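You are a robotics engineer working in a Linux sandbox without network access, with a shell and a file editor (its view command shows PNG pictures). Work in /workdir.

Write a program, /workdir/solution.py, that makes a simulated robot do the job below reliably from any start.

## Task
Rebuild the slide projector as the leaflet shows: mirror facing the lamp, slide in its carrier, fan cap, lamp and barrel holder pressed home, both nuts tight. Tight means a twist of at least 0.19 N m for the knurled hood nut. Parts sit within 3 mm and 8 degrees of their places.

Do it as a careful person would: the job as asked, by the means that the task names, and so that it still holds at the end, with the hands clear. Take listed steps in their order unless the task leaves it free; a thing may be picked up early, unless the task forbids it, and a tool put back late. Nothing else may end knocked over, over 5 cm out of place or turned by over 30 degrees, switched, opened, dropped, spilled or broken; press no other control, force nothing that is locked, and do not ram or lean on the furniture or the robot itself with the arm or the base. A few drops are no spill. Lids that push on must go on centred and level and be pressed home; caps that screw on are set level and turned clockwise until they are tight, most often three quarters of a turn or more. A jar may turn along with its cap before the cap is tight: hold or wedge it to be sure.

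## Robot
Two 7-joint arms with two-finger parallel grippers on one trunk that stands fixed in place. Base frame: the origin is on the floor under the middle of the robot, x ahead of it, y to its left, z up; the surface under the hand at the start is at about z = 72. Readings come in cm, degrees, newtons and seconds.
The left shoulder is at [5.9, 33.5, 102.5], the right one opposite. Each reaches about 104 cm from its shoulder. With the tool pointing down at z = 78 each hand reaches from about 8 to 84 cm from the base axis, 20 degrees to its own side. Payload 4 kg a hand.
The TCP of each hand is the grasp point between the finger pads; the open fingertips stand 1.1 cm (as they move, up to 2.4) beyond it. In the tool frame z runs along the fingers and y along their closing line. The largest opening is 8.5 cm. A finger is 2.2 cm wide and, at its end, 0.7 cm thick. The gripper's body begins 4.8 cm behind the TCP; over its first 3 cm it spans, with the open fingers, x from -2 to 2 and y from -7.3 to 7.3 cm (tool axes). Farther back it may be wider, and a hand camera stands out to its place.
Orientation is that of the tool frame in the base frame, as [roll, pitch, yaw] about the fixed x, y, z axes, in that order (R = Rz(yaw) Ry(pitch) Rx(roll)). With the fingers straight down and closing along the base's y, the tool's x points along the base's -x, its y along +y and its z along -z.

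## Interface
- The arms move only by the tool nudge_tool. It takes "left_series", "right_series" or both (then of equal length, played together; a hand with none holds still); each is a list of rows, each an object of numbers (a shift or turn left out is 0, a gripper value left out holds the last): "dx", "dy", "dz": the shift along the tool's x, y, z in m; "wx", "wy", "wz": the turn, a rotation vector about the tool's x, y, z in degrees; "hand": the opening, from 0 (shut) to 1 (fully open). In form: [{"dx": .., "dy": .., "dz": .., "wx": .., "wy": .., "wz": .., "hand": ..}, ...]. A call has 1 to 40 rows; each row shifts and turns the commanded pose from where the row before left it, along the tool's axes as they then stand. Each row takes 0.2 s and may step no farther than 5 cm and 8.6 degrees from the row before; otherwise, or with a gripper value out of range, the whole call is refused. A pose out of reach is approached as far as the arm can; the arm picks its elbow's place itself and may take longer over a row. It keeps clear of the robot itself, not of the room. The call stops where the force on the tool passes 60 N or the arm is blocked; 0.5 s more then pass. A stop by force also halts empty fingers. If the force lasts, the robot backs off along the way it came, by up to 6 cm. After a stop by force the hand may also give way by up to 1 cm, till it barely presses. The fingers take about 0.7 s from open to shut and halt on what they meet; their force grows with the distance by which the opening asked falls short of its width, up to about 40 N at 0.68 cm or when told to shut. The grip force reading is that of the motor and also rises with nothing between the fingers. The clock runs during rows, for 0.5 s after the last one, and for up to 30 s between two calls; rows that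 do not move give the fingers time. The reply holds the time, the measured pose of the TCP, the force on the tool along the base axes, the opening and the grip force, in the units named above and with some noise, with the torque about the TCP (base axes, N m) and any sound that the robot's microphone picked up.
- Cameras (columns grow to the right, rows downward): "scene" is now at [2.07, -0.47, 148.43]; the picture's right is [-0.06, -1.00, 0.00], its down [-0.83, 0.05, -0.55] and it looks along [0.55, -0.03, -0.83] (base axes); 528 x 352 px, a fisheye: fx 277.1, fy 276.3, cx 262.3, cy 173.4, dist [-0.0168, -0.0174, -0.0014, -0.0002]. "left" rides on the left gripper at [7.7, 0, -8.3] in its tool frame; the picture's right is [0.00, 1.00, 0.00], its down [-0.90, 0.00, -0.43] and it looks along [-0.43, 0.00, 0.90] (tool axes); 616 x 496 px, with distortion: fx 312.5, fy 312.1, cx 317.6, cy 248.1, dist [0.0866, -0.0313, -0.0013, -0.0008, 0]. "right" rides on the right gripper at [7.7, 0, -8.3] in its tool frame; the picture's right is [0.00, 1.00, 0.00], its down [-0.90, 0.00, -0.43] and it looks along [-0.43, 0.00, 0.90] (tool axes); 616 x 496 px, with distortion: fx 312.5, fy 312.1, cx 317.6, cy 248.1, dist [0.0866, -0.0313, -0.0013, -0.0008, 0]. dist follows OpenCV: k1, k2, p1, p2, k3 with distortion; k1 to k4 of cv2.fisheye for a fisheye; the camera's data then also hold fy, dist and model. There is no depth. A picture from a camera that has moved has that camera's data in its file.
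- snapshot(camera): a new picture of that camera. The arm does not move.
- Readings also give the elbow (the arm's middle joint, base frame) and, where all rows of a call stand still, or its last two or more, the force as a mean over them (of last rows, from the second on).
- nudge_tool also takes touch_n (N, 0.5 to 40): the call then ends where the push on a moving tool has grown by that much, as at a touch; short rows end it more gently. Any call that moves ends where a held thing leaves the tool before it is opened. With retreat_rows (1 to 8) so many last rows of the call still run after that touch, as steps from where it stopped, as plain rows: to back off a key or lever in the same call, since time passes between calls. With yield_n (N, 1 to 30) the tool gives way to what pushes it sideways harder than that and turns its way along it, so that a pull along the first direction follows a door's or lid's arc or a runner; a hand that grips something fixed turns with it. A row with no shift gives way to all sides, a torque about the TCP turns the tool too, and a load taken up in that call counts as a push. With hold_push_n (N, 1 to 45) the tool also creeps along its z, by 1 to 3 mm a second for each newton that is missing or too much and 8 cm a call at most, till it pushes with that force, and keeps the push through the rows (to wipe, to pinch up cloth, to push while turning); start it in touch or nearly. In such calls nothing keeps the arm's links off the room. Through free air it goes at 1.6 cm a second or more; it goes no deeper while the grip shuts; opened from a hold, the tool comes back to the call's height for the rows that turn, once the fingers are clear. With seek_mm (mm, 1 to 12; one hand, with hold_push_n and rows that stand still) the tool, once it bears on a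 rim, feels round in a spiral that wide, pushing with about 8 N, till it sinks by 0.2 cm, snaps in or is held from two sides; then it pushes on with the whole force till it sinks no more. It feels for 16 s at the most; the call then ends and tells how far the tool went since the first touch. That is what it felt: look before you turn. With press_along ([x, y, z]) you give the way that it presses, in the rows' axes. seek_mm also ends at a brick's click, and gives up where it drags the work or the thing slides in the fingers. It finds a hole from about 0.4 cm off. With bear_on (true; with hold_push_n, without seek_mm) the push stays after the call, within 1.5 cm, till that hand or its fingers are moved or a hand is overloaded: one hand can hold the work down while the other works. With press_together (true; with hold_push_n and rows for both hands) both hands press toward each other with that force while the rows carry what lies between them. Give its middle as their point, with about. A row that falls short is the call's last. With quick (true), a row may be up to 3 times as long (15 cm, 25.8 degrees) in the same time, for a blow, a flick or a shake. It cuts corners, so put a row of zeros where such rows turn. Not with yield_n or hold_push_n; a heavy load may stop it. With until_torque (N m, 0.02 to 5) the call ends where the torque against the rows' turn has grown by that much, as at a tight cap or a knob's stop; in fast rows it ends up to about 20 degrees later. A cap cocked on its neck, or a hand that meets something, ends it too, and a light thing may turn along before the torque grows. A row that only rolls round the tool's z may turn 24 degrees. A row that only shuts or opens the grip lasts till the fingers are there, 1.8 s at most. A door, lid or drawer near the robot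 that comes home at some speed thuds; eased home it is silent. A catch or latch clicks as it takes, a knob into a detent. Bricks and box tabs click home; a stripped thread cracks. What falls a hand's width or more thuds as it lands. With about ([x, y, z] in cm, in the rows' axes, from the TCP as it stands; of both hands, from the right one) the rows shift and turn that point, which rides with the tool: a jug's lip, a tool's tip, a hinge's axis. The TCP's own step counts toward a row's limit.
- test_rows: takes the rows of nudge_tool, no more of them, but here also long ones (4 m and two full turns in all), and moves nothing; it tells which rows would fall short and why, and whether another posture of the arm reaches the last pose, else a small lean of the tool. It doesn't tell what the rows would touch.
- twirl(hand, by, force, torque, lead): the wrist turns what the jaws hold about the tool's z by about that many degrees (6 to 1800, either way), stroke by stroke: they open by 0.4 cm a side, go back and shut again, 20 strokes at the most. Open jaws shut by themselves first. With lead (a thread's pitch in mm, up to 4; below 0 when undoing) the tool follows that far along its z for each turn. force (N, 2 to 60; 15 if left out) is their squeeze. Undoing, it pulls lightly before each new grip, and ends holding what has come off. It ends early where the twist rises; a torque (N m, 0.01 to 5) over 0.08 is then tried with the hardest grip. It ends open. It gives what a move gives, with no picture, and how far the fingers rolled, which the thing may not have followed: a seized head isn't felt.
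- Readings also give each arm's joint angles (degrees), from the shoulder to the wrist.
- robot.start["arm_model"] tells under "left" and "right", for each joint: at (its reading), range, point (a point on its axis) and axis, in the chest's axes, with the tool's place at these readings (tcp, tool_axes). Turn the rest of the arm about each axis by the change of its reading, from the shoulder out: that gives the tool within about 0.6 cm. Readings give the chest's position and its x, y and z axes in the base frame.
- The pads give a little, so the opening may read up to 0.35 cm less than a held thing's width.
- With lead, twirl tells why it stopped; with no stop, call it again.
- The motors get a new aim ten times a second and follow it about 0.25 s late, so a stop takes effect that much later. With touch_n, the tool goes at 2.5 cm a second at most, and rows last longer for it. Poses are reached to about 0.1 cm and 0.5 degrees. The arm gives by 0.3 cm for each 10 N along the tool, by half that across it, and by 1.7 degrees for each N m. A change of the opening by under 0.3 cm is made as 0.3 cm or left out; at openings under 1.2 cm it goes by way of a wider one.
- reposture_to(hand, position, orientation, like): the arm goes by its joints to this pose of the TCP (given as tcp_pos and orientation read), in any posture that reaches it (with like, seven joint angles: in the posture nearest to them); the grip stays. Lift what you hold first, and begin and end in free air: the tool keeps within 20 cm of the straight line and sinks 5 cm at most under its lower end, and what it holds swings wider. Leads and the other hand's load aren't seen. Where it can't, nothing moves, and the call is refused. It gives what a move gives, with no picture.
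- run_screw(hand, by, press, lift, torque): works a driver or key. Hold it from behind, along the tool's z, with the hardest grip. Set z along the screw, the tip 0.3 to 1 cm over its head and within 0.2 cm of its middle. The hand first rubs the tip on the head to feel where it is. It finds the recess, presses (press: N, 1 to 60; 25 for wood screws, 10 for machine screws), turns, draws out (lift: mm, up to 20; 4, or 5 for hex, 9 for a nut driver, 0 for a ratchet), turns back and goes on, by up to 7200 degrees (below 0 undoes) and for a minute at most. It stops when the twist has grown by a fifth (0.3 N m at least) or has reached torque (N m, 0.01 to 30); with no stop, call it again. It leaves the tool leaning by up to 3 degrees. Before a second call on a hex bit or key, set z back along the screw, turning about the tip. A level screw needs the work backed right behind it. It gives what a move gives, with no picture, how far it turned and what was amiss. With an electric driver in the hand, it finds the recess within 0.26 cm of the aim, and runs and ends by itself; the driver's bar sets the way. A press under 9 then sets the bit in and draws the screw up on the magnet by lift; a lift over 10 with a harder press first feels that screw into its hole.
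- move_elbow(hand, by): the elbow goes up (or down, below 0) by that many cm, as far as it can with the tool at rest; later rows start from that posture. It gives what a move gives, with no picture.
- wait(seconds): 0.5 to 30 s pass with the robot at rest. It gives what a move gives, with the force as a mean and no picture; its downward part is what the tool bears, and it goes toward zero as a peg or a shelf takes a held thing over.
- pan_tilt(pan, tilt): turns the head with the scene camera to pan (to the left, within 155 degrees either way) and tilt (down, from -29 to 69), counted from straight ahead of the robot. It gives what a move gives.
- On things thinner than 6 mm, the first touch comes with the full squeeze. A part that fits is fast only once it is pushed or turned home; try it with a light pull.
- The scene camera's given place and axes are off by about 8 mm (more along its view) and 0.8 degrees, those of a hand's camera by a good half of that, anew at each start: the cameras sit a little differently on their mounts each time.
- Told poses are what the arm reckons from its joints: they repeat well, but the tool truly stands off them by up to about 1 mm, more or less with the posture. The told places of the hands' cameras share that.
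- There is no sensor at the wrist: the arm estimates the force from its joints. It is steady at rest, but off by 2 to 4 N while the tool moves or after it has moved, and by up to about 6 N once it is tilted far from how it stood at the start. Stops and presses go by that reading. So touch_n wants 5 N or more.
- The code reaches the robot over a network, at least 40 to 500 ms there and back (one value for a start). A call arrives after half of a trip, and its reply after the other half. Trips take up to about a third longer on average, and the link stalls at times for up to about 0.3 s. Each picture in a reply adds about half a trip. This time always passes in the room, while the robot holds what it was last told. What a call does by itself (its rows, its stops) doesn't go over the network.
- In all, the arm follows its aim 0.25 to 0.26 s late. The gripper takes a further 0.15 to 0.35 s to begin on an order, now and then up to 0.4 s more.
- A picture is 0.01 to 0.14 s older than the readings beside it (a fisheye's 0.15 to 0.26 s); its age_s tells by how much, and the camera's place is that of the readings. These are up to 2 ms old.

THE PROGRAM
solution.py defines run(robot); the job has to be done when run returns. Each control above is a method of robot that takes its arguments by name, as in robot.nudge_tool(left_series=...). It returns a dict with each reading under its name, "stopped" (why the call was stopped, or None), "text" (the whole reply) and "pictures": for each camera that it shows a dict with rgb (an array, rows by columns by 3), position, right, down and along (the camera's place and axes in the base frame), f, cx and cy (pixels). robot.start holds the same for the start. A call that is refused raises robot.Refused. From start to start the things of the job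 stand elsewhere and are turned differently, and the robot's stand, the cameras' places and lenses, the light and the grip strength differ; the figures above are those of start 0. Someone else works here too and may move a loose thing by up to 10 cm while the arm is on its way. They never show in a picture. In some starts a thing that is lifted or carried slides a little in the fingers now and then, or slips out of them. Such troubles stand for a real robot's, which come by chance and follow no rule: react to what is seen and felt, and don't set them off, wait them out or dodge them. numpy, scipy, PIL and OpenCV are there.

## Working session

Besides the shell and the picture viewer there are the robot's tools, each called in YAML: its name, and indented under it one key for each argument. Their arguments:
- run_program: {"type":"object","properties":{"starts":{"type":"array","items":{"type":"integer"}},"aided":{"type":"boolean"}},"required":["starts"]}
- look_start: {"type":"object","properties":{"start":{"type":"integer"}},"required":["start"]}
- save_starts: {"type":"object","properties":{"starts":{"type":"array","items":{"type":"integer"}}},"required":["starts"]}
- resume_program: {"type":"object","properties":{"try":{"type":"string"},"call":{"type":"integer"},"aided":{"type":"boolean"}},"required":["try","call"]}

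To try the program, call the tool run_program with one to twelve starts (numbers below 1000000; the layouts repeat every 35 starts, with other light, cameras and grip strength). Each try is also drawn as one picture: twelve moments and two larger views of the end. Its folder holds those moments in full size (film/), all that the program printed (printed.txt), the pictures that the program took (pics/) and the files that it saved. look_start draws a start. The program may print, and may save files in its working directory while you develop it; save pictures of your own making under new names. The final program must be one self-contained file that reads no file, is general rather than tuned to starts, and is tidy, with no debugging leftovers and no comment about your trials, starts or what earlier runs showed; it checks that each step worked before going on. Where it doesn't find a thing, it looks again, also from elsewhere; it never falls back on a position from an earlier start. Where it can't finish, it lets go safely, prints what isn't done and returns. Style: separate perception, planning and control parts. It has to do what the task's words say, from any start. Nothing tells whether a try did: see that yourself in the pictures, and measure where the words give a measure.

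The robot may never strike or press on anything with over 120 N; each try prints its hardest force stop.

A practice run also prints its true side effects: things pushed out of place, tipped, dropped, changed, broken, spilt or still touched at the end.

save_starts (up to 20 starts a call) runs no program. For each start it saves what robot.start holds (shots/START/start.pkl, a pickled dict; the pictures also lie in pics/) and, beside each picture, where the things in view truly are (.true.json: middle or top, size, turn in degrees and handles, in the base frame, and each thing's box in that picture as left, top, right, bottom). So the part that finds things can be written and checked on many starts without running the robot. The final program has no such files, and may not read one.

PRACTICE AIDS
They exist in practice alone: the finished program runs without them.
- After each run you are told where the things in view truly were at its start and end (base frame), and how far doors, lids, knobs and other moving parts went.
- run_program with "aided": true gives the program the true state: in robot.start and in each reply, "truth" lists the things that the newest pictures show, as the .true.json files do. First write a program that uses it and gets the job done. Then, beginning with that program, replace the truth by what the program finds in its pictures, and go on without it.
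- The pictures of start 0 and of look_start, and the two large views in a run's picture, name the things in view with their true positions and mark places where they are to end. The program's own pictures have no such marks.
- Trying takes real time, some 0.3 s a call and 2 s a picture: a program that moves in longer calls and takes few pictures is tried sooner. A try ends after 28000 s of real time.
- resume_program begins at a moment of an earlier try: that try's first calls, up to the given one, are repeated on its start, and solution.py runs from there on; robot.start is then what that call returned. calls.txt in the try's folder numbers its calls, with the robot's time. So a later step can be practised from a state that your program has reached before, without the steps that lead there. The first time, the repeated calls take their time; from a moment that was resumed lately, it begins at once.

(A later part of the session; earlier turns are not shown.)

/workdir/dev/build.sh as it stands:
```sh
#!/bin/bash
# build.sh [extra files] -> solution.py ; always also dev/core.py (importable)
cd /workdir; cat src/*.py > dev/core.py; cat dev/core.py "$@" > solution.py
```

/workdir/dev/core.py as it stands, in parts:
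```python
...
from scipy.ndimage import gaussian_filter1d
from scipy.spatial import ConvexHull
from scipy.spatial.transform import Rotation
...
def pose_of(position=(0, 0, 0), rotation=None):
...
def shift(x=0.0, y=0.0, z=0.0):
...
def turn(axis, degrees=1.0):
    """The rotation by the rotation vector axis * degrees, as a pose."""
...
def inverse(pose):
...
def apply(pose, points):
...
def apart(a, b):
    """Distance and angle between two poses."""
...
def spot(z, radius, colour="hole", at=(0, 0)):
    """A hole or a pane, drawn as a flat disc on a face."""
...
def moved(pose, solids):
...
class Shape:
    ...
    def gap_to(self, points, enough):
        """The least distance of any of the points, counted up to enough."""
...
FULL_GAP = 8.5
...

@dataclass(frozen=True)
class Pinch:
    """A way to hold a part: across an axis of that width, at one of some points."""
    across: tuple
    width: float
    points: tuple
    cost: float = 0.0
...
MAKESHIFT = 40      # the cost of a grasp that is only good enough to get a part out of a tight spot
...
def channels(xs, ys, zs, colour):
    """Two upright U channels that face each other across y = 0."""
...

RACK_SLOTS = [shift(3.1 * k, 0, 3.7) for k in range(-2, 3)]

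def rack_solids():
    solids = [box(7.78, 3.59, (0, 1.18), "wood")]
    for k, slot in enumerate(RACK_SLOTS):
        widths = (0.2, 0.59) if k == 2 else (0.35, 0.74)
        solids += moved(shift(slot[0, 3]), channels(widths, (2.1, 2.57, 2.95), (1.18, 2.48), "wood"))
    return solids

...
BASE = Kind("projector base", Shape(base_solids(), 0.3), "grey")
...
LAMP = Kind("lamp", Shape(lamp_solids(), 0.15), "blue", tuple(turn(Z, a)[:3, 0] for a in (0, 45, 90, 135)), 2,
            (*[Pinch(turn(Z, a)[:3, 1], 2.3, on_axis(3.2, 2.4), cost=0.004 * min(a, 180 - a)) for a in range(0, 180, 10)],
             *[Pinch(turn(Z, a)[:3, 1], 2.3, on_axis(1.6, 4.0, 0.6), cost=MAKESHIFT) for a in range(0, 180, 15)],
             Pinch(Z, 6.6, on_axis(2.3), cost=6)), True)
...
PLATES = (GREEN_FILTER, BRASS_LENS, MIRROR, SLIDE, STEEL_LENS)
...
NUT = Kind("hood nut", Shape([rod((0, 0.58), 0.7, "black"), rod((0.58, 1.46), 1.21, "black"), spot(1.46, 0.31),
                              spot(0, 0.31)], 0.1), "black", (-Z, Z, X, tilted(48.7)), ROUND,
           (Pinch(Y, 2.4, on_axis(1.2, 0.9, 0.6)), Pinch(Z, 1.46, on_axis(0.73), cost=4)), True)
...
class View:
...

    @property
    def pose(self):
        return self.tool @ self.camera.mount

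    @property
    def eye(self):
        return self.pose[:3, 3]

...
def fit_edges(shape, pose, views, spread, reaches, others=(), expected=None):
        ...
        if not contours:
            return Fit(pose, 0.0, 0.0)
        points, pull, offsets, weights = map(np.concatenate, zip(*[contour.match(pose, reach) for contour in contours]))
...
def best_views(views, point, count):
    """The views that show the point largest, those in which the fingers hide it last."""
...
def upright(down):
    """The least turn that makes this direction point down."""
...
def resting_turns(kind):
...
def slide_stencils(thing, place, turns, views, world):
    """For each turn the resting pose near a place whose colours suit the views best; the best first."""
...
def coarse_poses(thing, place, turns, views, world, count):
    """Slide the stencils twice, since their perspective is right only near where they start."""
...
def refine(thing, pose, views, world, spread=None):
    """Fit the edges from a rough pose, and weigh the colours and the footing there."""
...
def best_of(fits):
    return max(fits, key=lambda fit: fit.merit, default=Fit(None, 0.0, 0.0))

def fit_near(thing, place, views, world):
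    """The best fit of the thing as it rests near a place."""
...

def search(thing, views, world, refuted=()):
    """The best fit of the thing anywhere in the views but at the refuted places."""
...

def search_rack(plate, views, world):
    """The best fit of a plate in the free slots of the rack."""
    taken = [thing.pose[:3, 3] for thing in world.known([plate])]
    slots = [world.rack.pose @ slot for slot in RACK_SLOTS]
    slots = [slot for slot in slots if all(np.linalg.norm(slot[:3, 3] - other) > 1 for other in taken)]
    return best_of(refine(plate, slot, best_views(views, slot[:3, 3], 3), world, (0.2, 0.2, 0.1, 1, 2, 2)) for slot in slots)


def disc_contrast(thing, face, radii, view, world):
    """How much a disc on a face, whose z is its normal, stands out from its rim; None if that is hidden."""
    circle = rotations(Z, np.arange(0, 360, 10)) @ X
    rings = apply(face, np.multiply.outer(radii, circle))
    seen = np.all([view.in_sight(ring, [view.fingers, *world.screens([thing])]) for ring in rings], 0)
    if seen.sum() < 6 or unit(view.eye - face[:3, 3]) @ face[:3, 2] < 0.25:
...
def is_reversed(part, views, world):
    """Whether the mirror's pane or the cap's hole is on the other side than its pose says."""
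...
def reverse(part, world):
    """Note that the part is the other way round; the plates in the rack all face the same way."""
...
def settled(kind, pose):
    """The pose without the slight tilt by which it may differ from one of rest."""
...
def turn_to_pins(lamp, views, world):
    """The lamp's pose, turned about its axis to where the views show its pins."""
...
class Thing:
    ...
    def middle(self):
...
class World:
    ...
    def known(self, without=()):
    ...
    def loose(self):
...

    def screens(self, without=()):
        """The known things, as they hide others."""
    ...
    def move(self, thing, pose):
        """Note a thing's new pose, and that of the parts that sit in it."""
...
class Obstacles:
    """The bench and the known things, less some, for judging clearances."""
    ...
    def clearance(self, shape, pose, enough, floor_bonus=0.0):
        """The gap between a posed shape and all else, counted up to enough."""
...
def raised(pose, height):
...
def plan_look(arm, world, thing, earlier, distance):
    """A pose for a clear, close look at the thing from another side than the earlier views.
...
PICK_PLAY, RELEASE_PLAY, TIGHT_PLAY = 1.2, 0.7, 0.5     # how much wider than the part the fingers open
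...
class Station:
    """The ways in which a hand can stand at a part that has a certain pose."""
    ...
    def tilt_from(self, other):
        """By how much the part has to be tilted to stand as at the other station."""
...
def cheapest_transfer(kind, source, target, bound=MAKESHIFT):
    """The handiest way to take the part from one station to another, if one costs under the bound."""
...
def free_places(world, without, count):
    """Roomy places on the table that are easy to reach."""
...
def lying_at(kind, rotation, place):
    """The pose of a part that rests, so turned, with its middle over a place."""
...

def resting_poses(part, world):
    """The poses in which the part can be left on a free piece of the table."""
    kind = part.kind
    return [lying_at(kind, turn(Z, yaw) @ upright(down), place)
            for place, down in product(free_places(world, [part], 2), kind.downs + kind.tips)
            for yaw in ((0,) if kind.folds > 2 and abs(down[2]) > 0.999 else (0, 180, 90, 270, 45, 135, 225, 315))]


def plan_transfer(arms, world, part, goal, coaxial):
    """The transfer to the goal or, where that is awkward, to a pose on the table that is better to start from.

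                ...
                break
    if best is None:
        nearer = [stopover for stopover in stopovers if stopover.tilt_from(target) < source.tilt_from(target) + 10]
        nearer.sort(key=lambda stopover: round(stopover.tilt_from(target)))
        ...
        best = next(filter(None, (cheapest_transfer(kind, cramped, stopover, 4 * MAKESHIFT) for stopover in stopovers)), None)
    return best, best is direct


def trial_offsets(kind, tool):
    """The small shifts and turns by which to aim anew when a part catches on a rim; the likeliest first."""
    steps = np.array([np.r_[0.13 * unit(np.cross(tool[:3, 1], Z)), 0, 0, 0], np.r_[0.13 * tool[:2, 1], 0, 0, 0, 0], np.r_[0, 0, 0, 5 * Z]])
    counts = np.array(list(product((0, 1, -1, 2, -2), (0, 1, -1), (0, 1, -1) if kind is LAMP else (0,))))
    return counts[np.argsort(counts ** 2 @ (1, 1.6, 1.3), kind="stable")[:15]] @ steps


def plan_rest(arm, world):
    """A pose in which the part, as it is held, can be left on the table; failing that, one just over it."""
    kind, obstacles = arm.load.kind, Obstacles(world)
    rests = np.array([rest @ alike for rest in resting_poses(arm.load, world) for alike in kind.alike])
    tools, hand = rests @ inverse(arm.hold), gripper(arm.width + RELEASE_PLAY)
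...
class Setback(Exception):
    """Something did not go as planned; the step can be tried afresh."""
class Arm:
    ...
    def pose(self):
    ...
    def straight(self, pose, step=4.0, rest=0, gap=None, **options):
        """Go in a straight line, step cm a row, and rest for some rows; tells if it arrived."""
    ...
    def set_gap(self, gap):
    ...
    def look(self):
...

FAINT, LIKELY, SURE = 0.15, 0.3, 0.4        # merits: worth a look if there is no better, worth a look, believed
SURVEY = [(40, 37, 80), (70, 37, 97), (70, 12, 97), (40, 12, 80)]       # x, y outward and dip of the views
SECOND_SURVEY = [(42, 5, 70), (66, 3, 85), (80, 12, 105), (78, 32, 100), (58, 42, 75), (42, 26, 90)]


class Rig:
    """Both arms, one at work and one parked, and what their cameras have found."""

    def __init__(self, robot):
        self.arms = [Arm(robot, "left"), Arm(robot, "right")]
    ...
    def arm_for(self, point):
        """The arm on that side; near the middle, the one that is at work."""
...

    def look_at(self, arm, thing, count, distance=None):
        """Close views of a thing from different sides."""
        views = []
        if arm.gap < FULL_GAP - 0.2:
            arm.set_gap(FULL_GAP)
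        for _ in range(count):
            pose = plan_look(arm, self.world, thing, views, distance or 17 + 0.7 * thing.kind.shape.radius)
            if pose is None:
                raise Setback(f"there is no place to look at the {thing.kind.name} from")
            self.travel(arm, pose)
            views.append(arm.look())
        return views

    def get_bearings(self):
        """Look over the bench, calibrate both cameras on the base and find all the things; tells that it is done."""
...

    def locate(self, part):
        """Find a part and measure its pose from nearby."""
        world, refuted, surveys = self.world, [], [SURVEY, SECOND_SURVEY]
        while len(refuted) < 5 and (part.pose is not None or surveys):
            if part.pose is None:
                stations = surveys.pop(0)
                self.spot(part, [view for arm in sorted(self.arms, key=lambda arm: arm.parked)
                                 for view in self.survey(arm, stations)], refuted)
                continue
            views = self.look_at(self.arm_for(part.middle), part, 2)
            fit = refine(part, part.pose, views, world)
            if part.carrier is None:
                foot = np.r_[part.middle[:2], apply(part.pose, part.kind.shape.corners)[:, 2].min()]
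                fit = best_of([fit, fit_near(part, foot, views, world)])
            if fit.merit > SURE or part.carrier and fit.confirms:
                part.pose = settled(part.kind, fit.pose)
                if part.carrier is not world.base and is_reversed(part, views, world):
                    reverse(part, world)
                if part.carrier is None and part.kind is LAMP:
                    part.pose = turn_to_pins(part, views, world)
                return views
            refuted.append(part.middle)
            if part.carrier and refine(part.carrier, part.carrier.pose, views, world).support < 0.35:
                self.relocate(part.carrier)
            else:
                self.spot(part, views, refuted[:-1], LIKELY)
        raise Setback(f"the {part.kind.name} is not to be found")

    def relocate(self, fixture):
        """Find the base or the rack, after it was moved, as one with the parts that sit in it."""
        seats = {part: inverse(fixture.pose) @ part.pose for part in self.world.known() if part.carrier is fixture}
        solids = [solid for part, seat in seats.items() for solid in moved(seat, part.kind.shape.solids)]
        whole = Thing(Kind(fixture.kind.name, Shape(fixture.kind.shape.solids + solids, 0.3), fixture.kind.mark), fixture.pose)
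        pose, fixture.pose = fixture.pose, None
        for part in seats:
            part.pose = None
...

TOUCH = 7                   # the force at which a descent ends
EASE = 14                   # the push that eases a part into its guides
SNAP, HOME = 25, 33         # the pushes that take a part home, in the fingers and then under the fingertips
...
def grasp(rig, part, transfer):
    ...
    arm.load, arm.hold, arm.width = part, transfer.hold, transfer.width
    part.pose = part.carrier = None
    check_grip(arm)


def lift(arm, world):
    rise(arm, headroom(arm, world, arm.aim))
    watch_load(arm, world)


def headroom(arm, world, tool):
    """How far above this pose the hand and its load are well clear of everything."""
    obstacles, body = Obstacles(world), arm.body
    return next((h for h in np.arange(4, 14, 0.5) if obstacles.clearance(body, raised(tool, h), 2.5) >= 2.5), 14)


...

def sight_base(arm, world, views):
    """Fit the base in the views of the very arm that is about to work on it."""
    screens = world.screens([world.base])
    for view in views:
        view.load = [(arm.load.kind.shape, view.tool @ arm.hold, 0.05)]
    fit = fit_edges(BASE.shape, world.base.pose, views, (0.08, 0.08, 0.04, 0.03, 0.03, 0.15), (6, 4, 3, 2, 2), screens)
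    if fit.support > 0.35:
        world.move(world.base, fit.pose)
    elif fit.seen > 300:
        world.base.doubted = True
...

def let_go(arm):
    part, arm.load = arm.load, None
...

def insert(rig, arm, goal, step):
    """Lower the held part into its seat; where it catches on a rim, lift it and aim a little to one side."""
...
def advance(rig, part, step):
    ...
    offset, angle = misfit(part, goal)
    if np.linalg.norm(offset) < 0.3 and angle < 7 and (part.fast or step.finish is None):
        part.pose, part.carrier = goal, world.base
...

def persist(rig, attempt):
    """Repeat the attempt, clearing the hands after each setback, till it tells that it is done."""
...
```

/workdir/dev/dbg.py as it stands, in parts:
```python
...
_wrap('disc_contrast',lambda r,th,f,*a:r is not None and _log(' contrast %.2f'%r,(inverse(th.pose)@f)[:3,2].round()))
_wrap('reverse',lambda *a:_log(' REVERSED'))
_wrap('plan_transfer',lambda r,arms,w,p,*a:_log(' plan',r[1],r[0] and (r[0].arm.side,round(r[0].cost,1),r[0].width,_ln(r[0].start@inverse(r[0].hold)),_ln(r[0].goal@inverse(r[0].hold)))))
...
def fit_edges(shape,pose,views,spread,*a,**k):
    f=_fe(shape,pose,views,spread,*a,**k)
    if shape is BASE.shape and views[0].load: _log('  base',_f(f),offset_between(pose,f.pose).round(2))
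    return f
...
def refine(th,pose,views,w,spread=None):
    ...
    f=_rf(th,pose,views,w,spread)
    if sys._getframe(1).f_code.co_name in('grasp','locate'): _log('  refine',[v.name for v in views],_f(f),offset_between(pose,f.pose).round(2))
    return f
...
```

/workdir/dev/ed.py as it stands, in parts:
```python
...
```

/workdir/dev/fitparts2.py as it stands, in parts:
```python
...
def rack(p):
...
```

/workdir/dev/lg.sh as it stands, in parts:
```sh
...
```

View /workdir/dev/m.png

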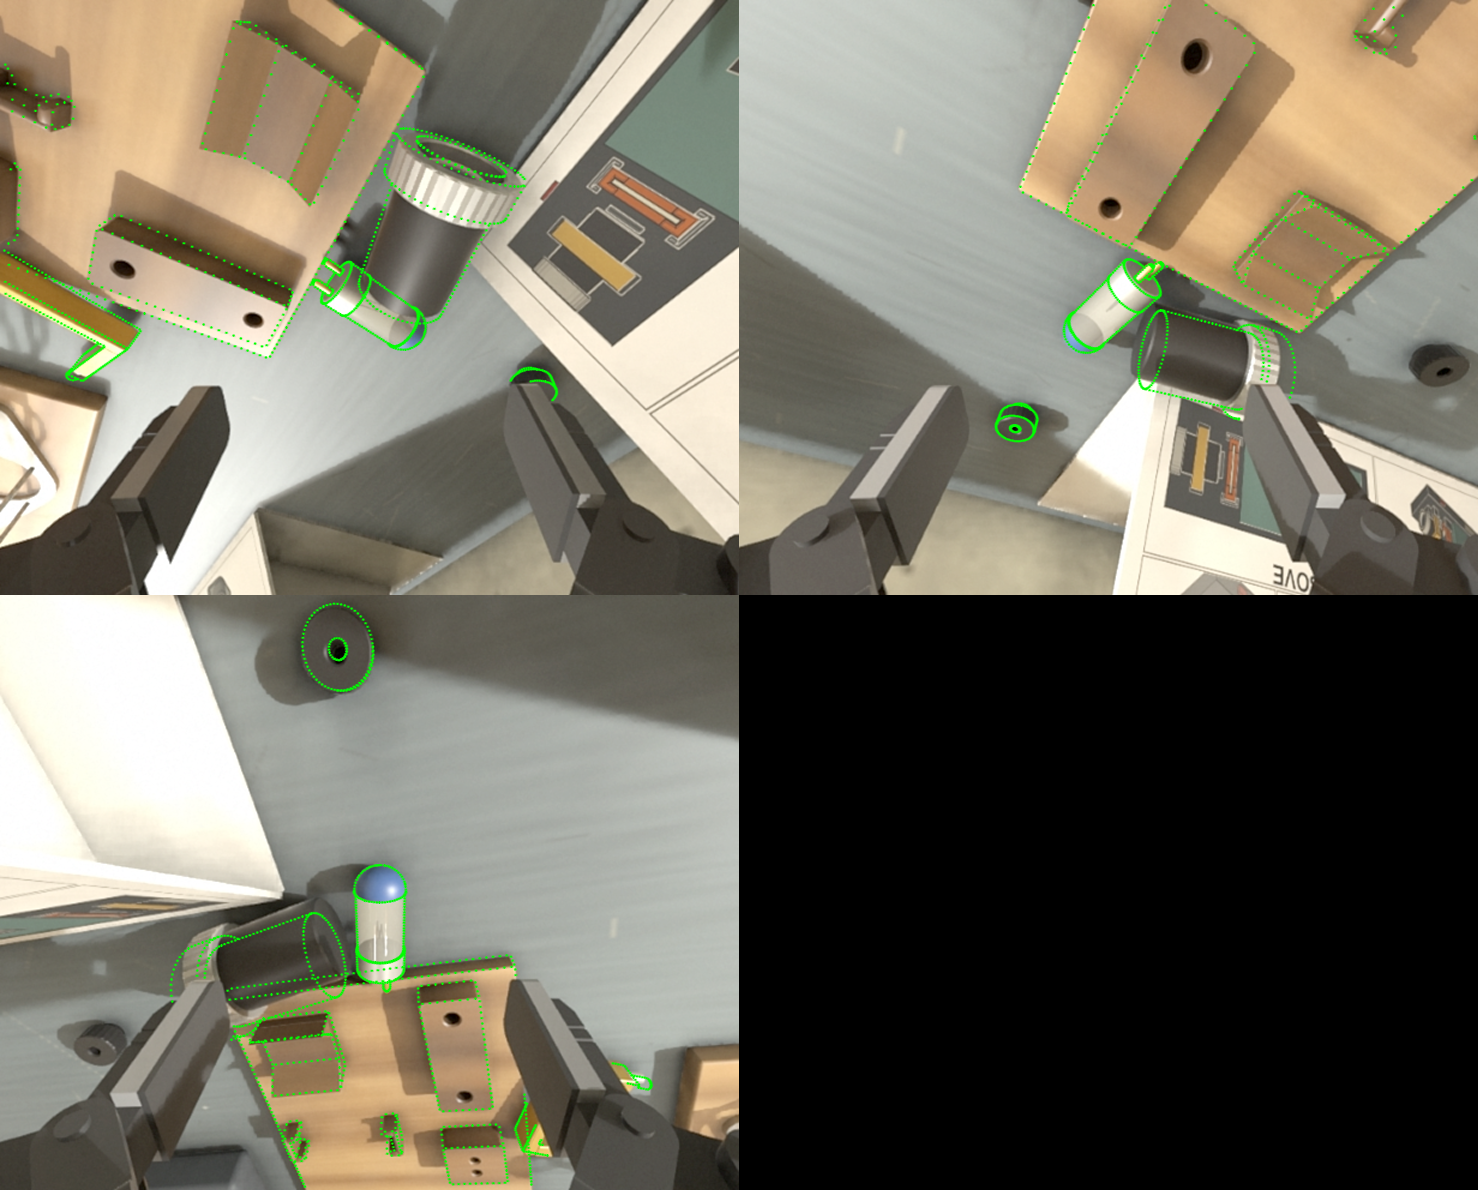

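```bash
cd /workdir; dev/lg.sh 026_start26 "^.4[67][0-9] " 160 | grep -m7 "refine\|near"; cd dev; cat > t.py <<'E'
from lv import *
V=[lv('026_start26',n)[0] for n in (475,478)];w=lv('026_start26',478)[1];nut=[t for t in w.parts if t.kind is NUT][1]
def f(x): return 'sup %.2f seen %d col %.2f ft %.1f m %.2f'%(x.support,x.seen,x.colours,x.footing,x.merit)
place=np.r_[nut.middle[:2],apply(nut.pose,NUT.shape.corners)[:,2].min()];print(place,w.level)
for p in coarse_poses(nut,place,resting_turns(NUT),V,w,5):
    x=refine(nut,p,V,w);print(apply(p,NUT.shape.middle).round(1),p[:3,2].round(2),f(x),apply(x.pose,NUT.shape.middle).round(1),x.pose[:3,2].round(2))
R=[]
for tilt in range(0,181,20):
  for yaw in range(0,360,20):
    p=shift(80.1,-34.2,73.1)@turn(Z,yaw)@turn(Y,tilt)@shift(*-NUT.shape.middle);R.append(refine(nut,p,V,w))
R.sort(key=lambda x:-x.merit)
for x in R[:4]: print(f(x),apply(x.pose,NUT.shape.middle).round(1),x.pose[:3,2].round(2))
sheet([overlay(v,[(NUT.shape,R[0].pose)],crop=400,pad=30) for v in V],2)
E
python3 t.py
```

```text
[469 1178] refine [466, 469] sup 0.83 seen 494 col 0.42 ft 1.0 m 0.68 [ 0.03 0.05 0.06 1. -0.59 0.18]
[478 1200] refine [475, 478] sup 0.36 seen 484 col 0.30 ft 1.0 m 0.26 [-0.31 0.09 0.24 7.77 -0.35 0.98]
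[478 1200] near sup 0.46 seen 451 col 0.24 ft 1.0 m 0.29 [ 80.1 -33.95 71.78 11.7 5.45 0.1 ]
[478 1200] near sup 0.45 seen 452 col 0.24 ft 1.0 m 0.29 [ 80.09 -33.96 71.79 11.18 5.75 0.04]
[478 1200] near sup 0.08 seen 156 col 0.67 ft 1.0 m 0.06 [ 96.55 -27.44 73.2 120.3 15.18 -118.98]
[478 1200] near sup 0.72 seen 31 col 0.36 ft 0.2 m 0.04 [ 67.32 -37.24 72.75 -2.33 -0.15 0.3 ]
[478 1200] near sup 0.25 seen 127 col 0.44 ft 1.0 m 0.16 [ 100.63 -48.57 73.3 -170.71 0.02 3.82]
[ 80.46590368 -33.92906336  71.65846758] 71.98470071957708
[ 80.3 -34.1  72.9] [-0.97  0.26  0.  ] sup 0.34 seen 504 col 0.35 ft 0.9 m 0.24 [ 80.3 -34.3  72.8] [-0.96  0.19 -0.2 ]
[ 80.3 -34.2  72.9] [-0.87  0.5   0.  ] sup 0.27 seen 521 col 0.31 ft 1.0 m 0.19 [ 80.3 -34.4  73. ] [-0.78  0.57 -0.26]
[ 80.3 -34.2  72.9] [-0.71  0.71  0.  ] sup 0.30 seen 516 col 0.31 ft 1.0 m 0.22 [ 80.4 -34.4  73. ] [-0.65  0.72 -0.25]
[ 80.3 -34.   72.9] [-1.  0.  0.] sup 0.32 seen 484 col 0.36 ft 0.7 m 0.18 [ 80.3 -34.3  72.6] [-0.97  0.07 -0.23]
[ 80.2 -34.3  72.9] [0.5  0.87 0.  ] sup 0.31 seen 437 col 0.35 ft 1.0 m 0.23 [ 80.2 -34.3  72.9] [0.52 0.85 0.05]
[ 80.2 -34.2  72.7] [-0.38  0.65  0.66] sup 0.37 seen 451 col 0.23 ft 1.0 m 0.23 [ 80.1 -34.4  72.6] [-0.11  0.74  0.66]
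[ 80.2 -34.   73.2] [ 0. -0. -1.] sup 0.31 seen 686 col 0.21 ft 1.0 m 0.20 [ 80.2 -34.2  73.1] [-0.05  0.06 -1.  ]
[ 80.1 -34.   72.8] [0. 0. 1.] sup 0.46 seen 451 col 0.24 ft 1.0 m 0.29 [ 80.2 -34.1  72.5] [ 0.09 -0.2   0.97]
sup 0.75 seen 472 col 0.36 ft 1.0 m 0.57 [ 80.2 -34.1  73.2] [ 0.3  -0.79  0.53]
sup 0.73 seen 493 col 0.36 ft 1.0 m 0.56 [ 80.2 -34.1  73.2] [ 0.3  -0.79  0.53]
sup 0.73 seen 494 col 0.36 ft 1.0 m 0.56 [ 80.2 -34.1  73.2] [ 0.3  -0.79  0.54]
sup 0.73 seen 498 col 0.36 ft 1.0 m 0.56 [ 80.2 -34.1  73.2] [ 0.3  -0.79  0.54]
```

```bash
cd /workdir/dev; cat ls.py | head -20; cat > t10.py <<'E'
from lv import *
import re
def survey(run):
    ns=sorted(int(re.findall(r'v(\d+)\.',f)[0]) for f in glob.glob(f'/workdir/runs/{run}/v*.pkl'))
    s0=min(int(re.findall(r'state(\d+)\.',f)[0]) for f in glob.glob(f'/workdir/runs/{run}/state*.pkl'))
    st=pickle.load(open(f'/workdir/runs/{run}/state{s0}.pkl','rb'));w=World();T=[w.bench,w.leaflet,w.base,w.board,w.rack,*w.parts];w.level=st['level']
    for t,(p,c) in zip(T,st['things']): t.pose,t.carrier=p,None if c is None else T[c]
    V=[];truth={}
    for n in [n for n in ns if n<=s0]:
        v,_,p=lv(run,n);v.camera.mount,v.camera.table_rgb=st['arms'][p['side']=='right'][:2];V.append(v)
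        for t in p['truth'] or []: truth.setdefault(t['name'],t)
    return V[:-6],V[-6:],w,truth
NM={'mirror':'lamp mirror','slide':'colour slide'}
if __name__=='__main__':
  out={}
  for run in sorted(os.path.basename(d) for d in glob.glob('/workdir/runs/02[2346]*')):
    V,C,w,truth=survey(run);P=[t for t in w.parts if t.kind in PLATES]
    old=[p.pose for p in P]
    for t in w.parts[1:]: t.pose=None
    slots=[w.rack.pose@s for s in RACK_SLOTS]
    ts=[int(np.argmin([np.linalg.norm(s[:3,3]-truth[NM.get(p.kind.name,p.kind.name)]['centre']) for s in slots])) for p in P]
    M=np.array([[(lambda f:(f.support,f.seen,f.colours,f.merit))(refine(p,s,best_views(V,s[:3,3],3),w,(0.2,0.2,0.1,1,2,2))) for s in slots] for p in P])
    M=M[:,ts];out[run]=M
    bad=[p.kind.name for p,o,k in zip(P,old,ts) if o is None or np.linalg.norm(o[:3,3]-slots[k][:3,3])>1]
    from itertools import permutations
    def margin(A,narrow):
        sc=sorted(((sum(A[i,j] for i,j in enumerate(pm)),pm) for pm in permutations(range(5)) if not narrow or pm[3]==3),reverse=True)
        me=np.trace(A);return round(me-max(s for s,pm in sc if pm!=(0,1,2,3,4)),2)
    print(run,bad,'diag',np.diag(M[...,3]).round(2),'col',np.diag(M[...,2]).round(2),'margin',margin(M[...,3],0),margin(M[...,3],1),'colm',margin(M[...,2],0),margin(M[...,2],1),flush=True)
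  pickle.dump(out,open('rackM.pkl','wb'))
E
timeout 570 python3 t10.py
```

```text
from lv import *
class FakeArm:
    def __init__(s,start,side,parked):
        chest=pose_of(start["chest position"],np.transpose(start["chest axes"]))
        s.kinematics=Kinematics(start["arm_model"][side],chest);s.side=side;s.parked=parked;s.outward=np.sign(s.kinematics.points[1,1]);s.joints=np.zeros(7)
def ls(run,n):
    st=pickle.load(open(f'/workdir/runs/{run}/state{n}.pkl','rb'));w=World()
    T=[w.bench,w.leaflet,w.base,w.board,w.rack,*w.parts];w.level=st['level']
    for t,(p,c) in zip(T,st['things']): t.pose,t.carrier=p,None if c is None else T[c]
    return w,[FakeArm(st['start'],s,a[2]) for s,a in zip(('left','right'),st['arms'])],STEPS[st['step']]
def ln(T): return 'lean %.0f cam %+.1f hd %.0f'%(angle_between(T[:3,2],-Z),T[2,0],np.degrees(np.arctan2(T[1,0],T[0,0])))
def show(t): return t and (t.arm.side,round(float(t.cost),1),float(t.width),ln(t.start@inverse(t.hold)),ln(t.goal@inverse(t.hold)),t.goal[:3,3].round(1),t.goal[2,:3].round(1))
022_start1 [] diag [0.63 0.68 0.29 0.64 0.57] col [ 0.37  0.41 -0.01  0.5   0.4 ] margin 0.43 0.5 colm 0.26 0.78
022_start10 [] diag [0.42 0.65 0.39 0.45 0.5 ] col [0.14 0.37 0.07 0.16 0.24] margin 0.31 0.32 colm 0.07 0.48
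022_start2 [] diag [0.52 0.57 0.28 0.45 0.53] col [ 0.33  0.26 -0.03  0.1   0.27] margin 0.32 0.46 colm 0.1 0.74
022_start3 [] diag [0.49 0.65 0.27 0.69 0.59] col [ 0.33  0.35 -0.06  0.59  0.43] margin 0.4 0.4 colm 0.2 0.66
022_start4 [] diag [0.4  0.58 0.21 0.54 0.55] col [0.26 0.42 0.02 0.46 0.48] margin 0.25 0.3 colm 0.11 0.64
022_start5 [] diag [0.59 0.66 0.26 0.5  0.52] col [0.37 0.44 0.   0.18 0.37] margin 0.37 0.37 colm 0.18 0.63
022_start6 [] diag [0.54 0.63 0.21 0.37 0.61] col [ 0.35  0.37 -0.11  0.01  0.4 ] margin 0.34 0.4 colm 0.13 0.68
022_start9 [] diag [0.55 0.64 0.33 0.55 0.57] col [0.34 0.43 0.07 0.29 0.43] margin 0.4 0.4 colm 0.33 0.65
023_start11 [] diag [0.57 0.5  0.21 0.44 0.57] col [ 0.41  0.26 -0.07  0.19  0.33] margin 0.39 0.42 colm 0.13 0.72
023_start12 [] diag [0.59 0.69 0.34 0.5  0.54] col [0.34 0.48 0.06 0.21 0.37] margin 0.36 0.39 colm 0.15 0.61
023_start13 [] diag [0.59 0.72 0.37 0.55 0.59] col [0.29 0.4  0.09 0.23 0.32] margin 0.39 0.39 colm 0.23 0.59
023_start14 [] diag [0.59 0.66 0.2  0.4  0.68] col [ 0.46  0.47 -0.11  0.08  0.43] margin 0.31 0.43 colm 0.06 0.79
023_start15 [] diag [0.48 0.71 0.36 0.47 0.56] col [0.26 0.43 0.1  0.17 0.34] margin 0.42 0.42 colm 0.31 0.7
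023_start16 [] diag [0.35 0.39 0.24 0.53 0.59] col [0.19 0.14 0.03 0.22 0.46] margin 0.19 0.19 colm 0.09 0.47
023_start3 [] diag [0.49 0.67 0.28 0.69 0.6 ] col [ 0.33  0.36 -0.05  0.6   0.45] margin 0.4 0.4 colm 0.2 0.65
023_start4 [] diag [0.42 0.57 0.23 0.54 0.57] col [0.28 0.41 0.02 0.49 0.48] margin 0.27 0.32 colm 0.12 0.66
023_start7 [] diag [0.32 0.52 0.28 0.53 0.44] col [0.18 0.35 0.03 0.53 0.33] margin 0.19 0.29 colm 0.21 0.51
023_start8 [] diag [0.58 0.66 0.29 0.49 0.51] col [0.35 0.37 0.02 0.16 0.27] margin 0.37 0.51 colm 0.07 0.76
024_start11 [] diag [0.57 0.5  0.21 0.43 0.56] col [ 0.41  0.26 -0.07  0.18  0.29] margin 0.36 0.42 colm 0.08 0.72
024_start17 [] diag [0.55 0.6  0.28 0.51 0.48] col [0.44 0.32 0.08 0.21 0.22] margin 0.37 0.44 colm 0.08 0.84
024_start18 [] diag [0.57 0.73 0.38 0.52 0.57] col [0.36 0.46 0.12 0.18 0.33] margin 0.46 0.51 colm 0.24 0.76
024_start19 [] diag [0.41 0.46 0.24 0.57 0.6 ] col [0.2  0.22 0.03 0.3  0.54] margin 0.2 0.2 colm 0.09 0.44
024_start20 [] diag [0.59 0.64 0.27 0.46 0.42] col [ 0.38  0.34 -0.03  0.13  0.1 ] margin 0.32 0.42 colm 0.1 0.7
024_start21 [] diag [0.59 0.73 0.34 0.56 0.58] col [0.27 0.45 0.07 0.33 0.35] margin 0.3 0.32 colm 0.07 0.46
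024_start22 [] diag [0.55 0.56 0.27 0.42 0.73] col [0.36 0.27 0.03 0.08 0.49] margin 0.32 0.44 colm -0.12 0.79
024_start23 [] diag [0.29 0.72 0.28 0.74 0.6 ] col [ 0.05  0.48 -0.1   0.56  0.43] margin 0.19 0.19 colm 0.2 0.2
024_start24 [] diag [0.52 0.6  0.23 0.51 0.64] col [ 0.36  0.37 -0.03  0.27  0.38] margin 0.41 0.41 colm 0.16 0.79
024_start25 [] diag [0.46 0.53 0.21 0.44 0.39] col [0.35 0.38 0.02 0.19 0.29] margin 0.32 0.32 colm 0.17 0.66
026_start0 [] diag [0.53 0.61 0.29 0.51 0.42] col [0.41 0.35 0.12 0.25 0.24] margin 0.37 0.42 colm 0.24 0.8
026_start26 [] diag [0.61 0.64 0.29 0.48 0.56] col [0.42 0.42 0.06 0.1  0.29] margin 0.45 0.46 colm 0.13 0.79
026_start27 [] diag [0.56 0.63 0.23 0.5  0.47] col [0.4  0.47 0.01 0.32 0.31] margin 0.37 0.42 colm 0.24 0.77
026_start28 ['slide', 'steel-framed lens'] diag [0.55 0.66 0.22 0.34 0.57] col [ 0.4   0.48 -0.08  0.    0.41] margin 0.19 0.42 colm 0.09 0.76
026_start29 ['slide', 'steel-framed lens'] diag [0.48 0.64 0.18 0.36 0.66] col [ 0.41  0.49 -0.09  0.07  0.58] margin 0.16 0.33 colm 0.08 0.74
026_start30 [] diag [0.55 0.66 0.3  0.47 0.54] col [0.37 0.4  0.09 0.12 0.33] margin 0.43 0.43 colm 0.21 0.78
026_start31 [] diag [0.51 0.56 0.21 0.56 0.49] col [ 0.36  0.41 -0.04  0.38  0.37] margin 0.34 0.38 colm 0.09 0.75
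026_start32 [] diag [0.58 0.59 0.25 0.46 0.38] col [0.45 0.4  0.03 0.22 0.27] margin 0.33 0.39 colm 0.24 0.7
026_start33 [] diag [0.56 0.73 0.33 0.53 0.53] col [0.41 0.47 0.09 0.16 0.29] margin 0.43 0.43 colm 0.23 0.73
026_start34 [] diag [0.53 0.63 0.21 0.48 0.5 ] col [ 0.35  0.36 -0.1   0.22  0.32] margin 0.32 0.4 colm 0.11 0.71
```

```bash
cd /workdir; cp -r src dev/src_026; python3 - <<'E'
import sys;sys.path.insert(0,'dev')
from ed import *
sub('00','from scipy.spatial import ConvexHull','from scipy.optimize import linear_sum_assignment\nfrom scipy.spatial import ConvexHull')
sub('20','RACK_SLOTS = [shift(3.1 * k, 0, 3.7) for k in range(-2, 3)]','RACK_SLOTS = [(shift(3.1 * k, 0, 3.7), 0.35 if k else 0.2) for k in range(-2, 3)]      # poses and half widths')
sub('20','''    for k, slot in enumerate(RACK_SLOTS):
        widths = (0.2, 0.59) if k == 2 else (0.35, 0.74)
        solids += moved(shift(slot[0, 3]), channels(widths, (2.1, 2.57, 2.95), (1.18, 2.48), "wood"))
''','''    for slot, half in RACK_SLOTS:
        solids += moved(shift(slot[0, 3]), channels((half, half + 0.39), (2.1, 2.57, 2.95), (1.18, 2.48), "wood"))
''')
sub('30','''@dataclass
class Fit:
    pose: np.ndarray
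    support: float          # the share of the expected edges that the pictures show
    seen: float             # the length of the expected edges, in pixels
''','''FAINT, LIKELY, SURE = 0.15, 0.3, 0.4        # merits: worth a look if there is no better, worth a look, believed


@dataclass
class Fit:
    pose: np.ndarray = None
    support: float = 0.0    # the share of the expected edges that the pictures show
    seen: float = 0.0       # the length of the expected edges, in pixels
''')
sub('30','''    @property
    def confirms(self):''','''    @property
    def convinces(self):
        """Whether it is good enough by itself; clear edges make up for colours that are lost in the shade."""
        return self.merit > SURE or self.support > 0.68 and self.seen > 300 and self.colours > -0.2 and self.footing > 0.9

    @property
    def confirms(self):''')
sub('30','return Fit(pose, 0.0, 0.0)','return Fit(pose)')
sub('40','return Fit(pose, 0.0, 0.0)','return Fit(pose)')
sub('40','default=Fit(None, 0.0, 0.0)','default=Fit()')
sub('75','FAINT, LIKELY, SURE = 0.15, 0.3, 0.4        # merits: worth a look if there is no better, worth a look, believed\n','')
sub('40','''def search(thing, views''','''def fit_leaning(thing, place, views, world):
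    """The best fit of the thing near a place in any attitude, as when it leans on something."""
    turns = Rotation.random(600 // min(thing.kind.folds, 4), 0).as_matrix()
    poses = slide_stencils(thing, place, [pose_of(rotation=rotation) for rotation in turns], views, world)
    return best_of(refine(thing, pose, views, world) for pose in poses[:80])


def measure(thing, views, world):
    """The best fit of a thing in close views of the place where it is believed to be."""
    fit = refine(thing, thing.pose, views, world)
    if thing.carrier is None:
        foot = np.r_[thing.middle[:2], apply(thing.pose, thing.kind.shape.corners)[:, 2].min()]
        fit = best_of([fit, fit_near(thing, foot, views, world)])
        if thing in world.parts and not fit.convinces and fit.colours > 0:
            fit = best_of([fit, fit_leaning(thing, np.r_[apply(fit.pose, thing.kind.shape.middle)[:2], foot[2]], views, world)])
    return fit


def follow(fixture, views, world, play):
    """Fit the base or the rack, which may have crept by about play; tells whether it still seems to be there."""
    spread = (play, play, 0.04, 0.03, 0.03, 2 * play)
    fit = fit_edges(fixture.kind.shape, fixture.pose, views, spread, (6, 4, 3, 2, 2), world.screens([fixture]))
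    if fit.support > 0.35:
        world.move(fixture, fit.pose)
    fixture.doubted = fit.support <= 0.35 and fit.seen > 300
    return not fixture.doubted


def search(thing, views''')
between('40','def search_rack(','def disc_contrast','''def search_rack(plate, views, world):
    """The plate's fit in the rack, when the free slots are shared out among all the missing plates."""
    missing = [part for part in world.parts if part.kind in PLATES and part.pose is None]
    fits = [[Fit() for _ in RACK_SLOTS] for _ in missing]
    for (row, part), (column, (slot, half)) in product(enumerate(missing), enumerate(RACK_SLOTS)):
        pose = world.rack.pose @ slot
        if part.kind.shape.half_size[0] < half and all(apart(pose, thing.pose)[0] > 1 for thing in world.known()):
            fits[row][column] = refine(part, pose, best_views(views, pose[:3, 3], 3), world, (0.2, 0.2, 0.1, 1, 2, 2))
    _, columns = linear_sum_assignment([[fit.merit for fit in row] for row in fits], maximize=True)
    return fits[missing.index(plate)][columns[missing.index(plate)]]


''')
sub('45','''    def screens(self''','''    def neighbours(self, part, reach):
        """The other loose parts within reach of this one, the nearest first."""
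        points = apply(part.pose, part.kind.shape.cloud)
        gaps = {other: other.kind.shape.gap_to(apply(inverse(other.pose), points), reach)
                for other in self.known([part]) if other in self.loose()}
        return sorted((other for other in gaps if gaps[other] < reach), key=gaps.get)

    def screens(self''')
between('60','def resting_poses(','def plan_transfer','''def resting_poses(part, world):
    """The poses in which the part can be left on a free piece of the table."""
    kind, obstacles = part.kind, Obstacles(world, [part])
    poses = [lying_at(kind, turn(Z, yaw) @ upright(down), place)
             for place, down in product(free_places(world, [part], 2), kind.downs + kind.tips)
             for yaw in ((0,) if kind.folds > 2 and abs(down[2]) > 0.999 else (0, 180, 90, 270, 45, 135, 225, 315))]
    return [pose for pose in poses if obstacles.clearance(kind.shape, pose, 1, floor_bonus=2) >= 1]


''')
between('60','''    if best is None:
        cramped''','def trial_offsets','''    return best, best is direct


def plan_aside(arms, world, part, cramped):
    """A transfer to a free piece of the table, or None; if cramped, any grasp that barely fits will do."""
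    kind, obstacles = part.kind, Obstacles(world, [part])
    play, room, bound = (TIGHT_PLAY, -0.05, 4 * MAKESHIFT) if cramped else (PICK_PLAY, 0.15, MAKESHIFT)
    source = Station(arms, kind, part.pose, obstacles, play, room=room)
    stopovers = [Station(arms, kind, rest, obstacles, PICK_PLAY) for rest in resting_poses(part, world)]
    stopovers.sort(key=lambda stopover: round(stopover.tilt_from(source) / 30))
    return next(filter(None, (cheapest_transfer(kind, source, stopover, bound) for stopover in stopovers)), None)


''')
between('75','    def look_at(','    def get_bearings','''    def look_at(self, arm, thing, count, distance=None):
        """Close views of a thing from different sides, as far as there is room for them."""
        views = []
        if arm.gap < FULL_GAP - 0.2:
            arm.set_gap(FULL_GAP)
        for _ in range(count):
            pose = plan_look(arm, self.world, thing, views, distance or 17 + 0.7 * thing.kind.shape.radius)
            if pose is not None:
                self.travel(arm, pose)
                views.append(arm.look())
        return views

''')
between('75','    def locate(','    def relocate','''    def locate(self, part):
        """Find a part and measure its pose from nearby."""
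        world, refuted, surveys = self.world, [], [SURVEY, SECOND_SURVEY]
        for _ in range(8):
            if part.pose is None and surveys:
                arms, stations = sorted(self.arms, key=lambda arm: arm.parked), surveys.pop(0)
                self.spot(part, [view for arm in arms for view in self.survey(arm, stations)], refuted)
            if part.pose is None:
                continue
            views = self.look_at(self.arm_for(part.middle), part, 2)
            if part.carrier and not follow(part.carrier, views, world, 0.2):
                self.relocate(part.carrier)
                continue
            fit = measure(part, views, world)
            if fit.convinces or part.carrier and fit.confirms:
                return self.take_note(part, fit.pose, views)
            refuted.append(part.middle)
            self.spot(part, views, refuted[:-1], LIKELY)
        raise Setback(f"the {part.kind.name} is not to be found")

    def take_note(self, part, pose, views):
        """Note a part's pose, which way round it is and what lies close by."""
        world = self.world
        part.pose = settled(part.kind, pose)
        if part.carrier is not world.base and is_reversed(part, views, world):
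            reverse(part, world)
        if part.carrier is None:
            if part.kind is LAMP:
                part.pose = turn_to_pins(part, views, world)
            for other in world.neighbours(part, 4):
                fit = measure(other, views, world)
                if fit.convinces:
                    other.pose = fit.pose

''')
sub('80','''TOUCH = 7                   # the force at which a descent ends
''','''TOUCH, STUCK = 7, 14        # the forces at which a descent and a lift end
''')
sub('80','''def lift(arm, world):
    rise(arm, headroom(arm, world, arm.aim))
    watch_load(arm, world)
''','''def lift(arm, world):
    """Raise the held part clear of its place; one that is stuck is left there."""
    start, name = arm.aim, arm.load.kind.name
    arm.straight(raised(start, headroom(arm, world, start)), step=1.5, touch_n=STUCK)
    if arm.stopped and arm.holding and arm.pose[2, 3] < start[2, 3] + 2:
        come_down(arm, start, 2)
        let_go(arm)
        raise Setback(f"the {name} is stuck")
    watch_load(arm, world)
''')
between('80','def sight_base(','def let_go','''def sight_base(arm, world, views):
    """Fit the base in the views of the very arm that is about to work on it."""
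    for view in views:
        view.load = [(arm.load.kind.shape, view.tool @ arm.hold, 0.05)]
    if not follow(world.base, views, world, 0.08):
        raise Setback("the base is no longer where it was")


''')
sub('80','''def insert(rig''','''def put_aside(rig, part, transfer):
    grasp(rig, part, transfer)
    lift(transfer.arm, rig.world)
    set_down(rig, transfer.arm, transfer.goal)


def make_room(rig, part):
    """Put aside a loose part that crowds this one or, failing that, the part itself."""
    for thing in (*rig.world.neighbours(part, 2.5), part):
        if thing is not part:
            rig.locate(thing)
        transfer = plan_aside(rig.arms, rig.world, thing, cramped=thing is part)
        if transfer is not None:
            return put_aside(rig, thing, transfer)
    raise Setback(f"there is no way to take hold of the {part.kind.name}")


def insert(rig''')
between('90','''    if np.linalg.norm(offset) < 0.3''','def persist','''    in_line = np.linalg.norm(offset[:2]) < (0.6 if part.fast else 0.3)
    if in_line and abs(offset[2]) < 0.3 and angle < (12 if part.fast else 7) and (part.fast or step.finish is None):
        part.pose, part.carrier = goal, world.base
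        return True
    begun = step.finish is not None and in_line and offset[2] < step.slack + 0.1 and angle < 12
    if begun and step.finish == "press":
        make_fast(rig, None, part, goal, step)
        return False
    if begun:
        part.pose = raised(goal, offset[2])
    transfer, final = plan_transfer(rig.arms, world, part, goal, step.finish == "screw")
    if transfer is None:
        make_room(rig, part)
    elif not final:
        put_aside(rig, part, transfer)
    else:
        grasp(rig, part, transfer)
        if not begun:
            lift(transfer.arm, world)
            insert(rig, transfer.arm, transfer.goal, step)
        make_fast(rig, transfer.arm, part, transfer.goal, step)
    return False


''')
sub('80','''    part.pose = part.carrier = None
    check_grip''','''    part.pose, part.carrier, part.fast = None, None, False
    check_grip''')
sub('/workdir/dev/dbg.py',"in('grasp','locate')","in('grasp','measure')")
sub('/workdir/dev/dbg.py',"if shape is BASE.shape and views[0].load: _log('  base',","if __import__('sys')._getframe(1).f_code.co_name=='follow': _log('  base' if shape is BASE.shape else '  rack',")
sub('/workdir/dev/dbg.py',"_wrap('reverse',","_wrap('fit_leaning',lambda f,th,*a:_log('  leaning',th.kind.name,_f(f)))\n_wrap('plan_aside',lambda r,arms,w,p,cramped:_log(' aside',p.kind.name,cramped,r and (r.arm.side,round(r.cost,1),r.width)))\n_wrap('reverse',")
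E
dev/build.sh dev/dbg.py; cd dev; cat > t.py <<'E'
from lv import *
V=[lv('026_start26',n)[0] for n in (475,478)];w=lv('026_start26',478)[1];nut=[t for t in w.parts if t.kind is NUT][1]
def f(x): return 'sup %.2f seen %d col %.2f ft %.1f m %.2f'%(x.support,x.seen,x.colours,x.footing,x.merit)
t=time.time();x=measure(nut,V,w);print(f(x),apply(x.pose,NUT.shape.middle).round(1),x.pose[:3,2].round(2),time.time()-t)
V=[lv('026_start27',n)[0] for n in (152,155)];w=lv('026_start27',159)[1];l=thing(w,'lamp')
for o in w.neighbours(l,4):
    t=time.time();x=measure(o,V,w);print(o.kind.name,f(x),apply(x.pose,o.kind.shape.middle).round(1),time.time()-t)
from t10 import survey
for run in ('026_start28','026_start29'):
    V,C,w,truth=survey(run)
    for t in w.parts[1:]: t.pose=None
    for p in w.parts[1:6]:
        x=search_rack(p,V,w);p.pose=x.pose;print(p.kind.name,f(x),x.pose[:3,3].round(1))
E
python3 t.py
```

```text
sup 0.72 seen 497 col 0.36 ft 1.0 m 0.56 [ 80.2 -34.1  73.2] [ 0.31 -0.79  0.53] 3.0545806884765625
lens barrel sup 0.68 seen 1326 col 0.55 ft 1.0 m 0.69 [ 76.6 -20.8  74.3] 0.45308494567871094
green heat filter sup 0.65 seen 864 col 0.40 ft 1.0 m 0.55 [57.9 22.7 75.7]
brass-framed lens sup 0.72 seen 803 col 0.48 ft 1.0 m 0.66 [57.9 10.2 75.7]
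mirror sup 0.57 seen 635 col -0.10 ft 1.0 m 0.21 [57.9 19.5 75.7]
slide sup 0.75 seen 684 col -0.03 ft 1.0 m 0.32 [57.9 16.4 75.7]
steel-framed lens sup 0.68 seen 789 col 0.42 ft 1.0 m 0.59 [57.9 13.3 75.7]
green heat filter sup 0.57 seen 816 col 0.41 ft 1.0 m 0.48 [51.9 22.5 75.7]
brass-framed lens sup 0.70 seen 765 col 0.49 ft 1.0 m 0.64 [51.1 10.1 75.6]
mirror sup 0.48 seen 589 col -0.10 ft 1.0 m 0.18 [51.7 19.4 75.7]
slide sup 0.68 seen 652 col 0.05 ft 1.0 m 0.35 [51.5 16.2 75.7]
steel-framed lens sup 0.66 seen 743 col 0.49 ft 1.0 m 0.60 [51.3 13.1 75.7]
```

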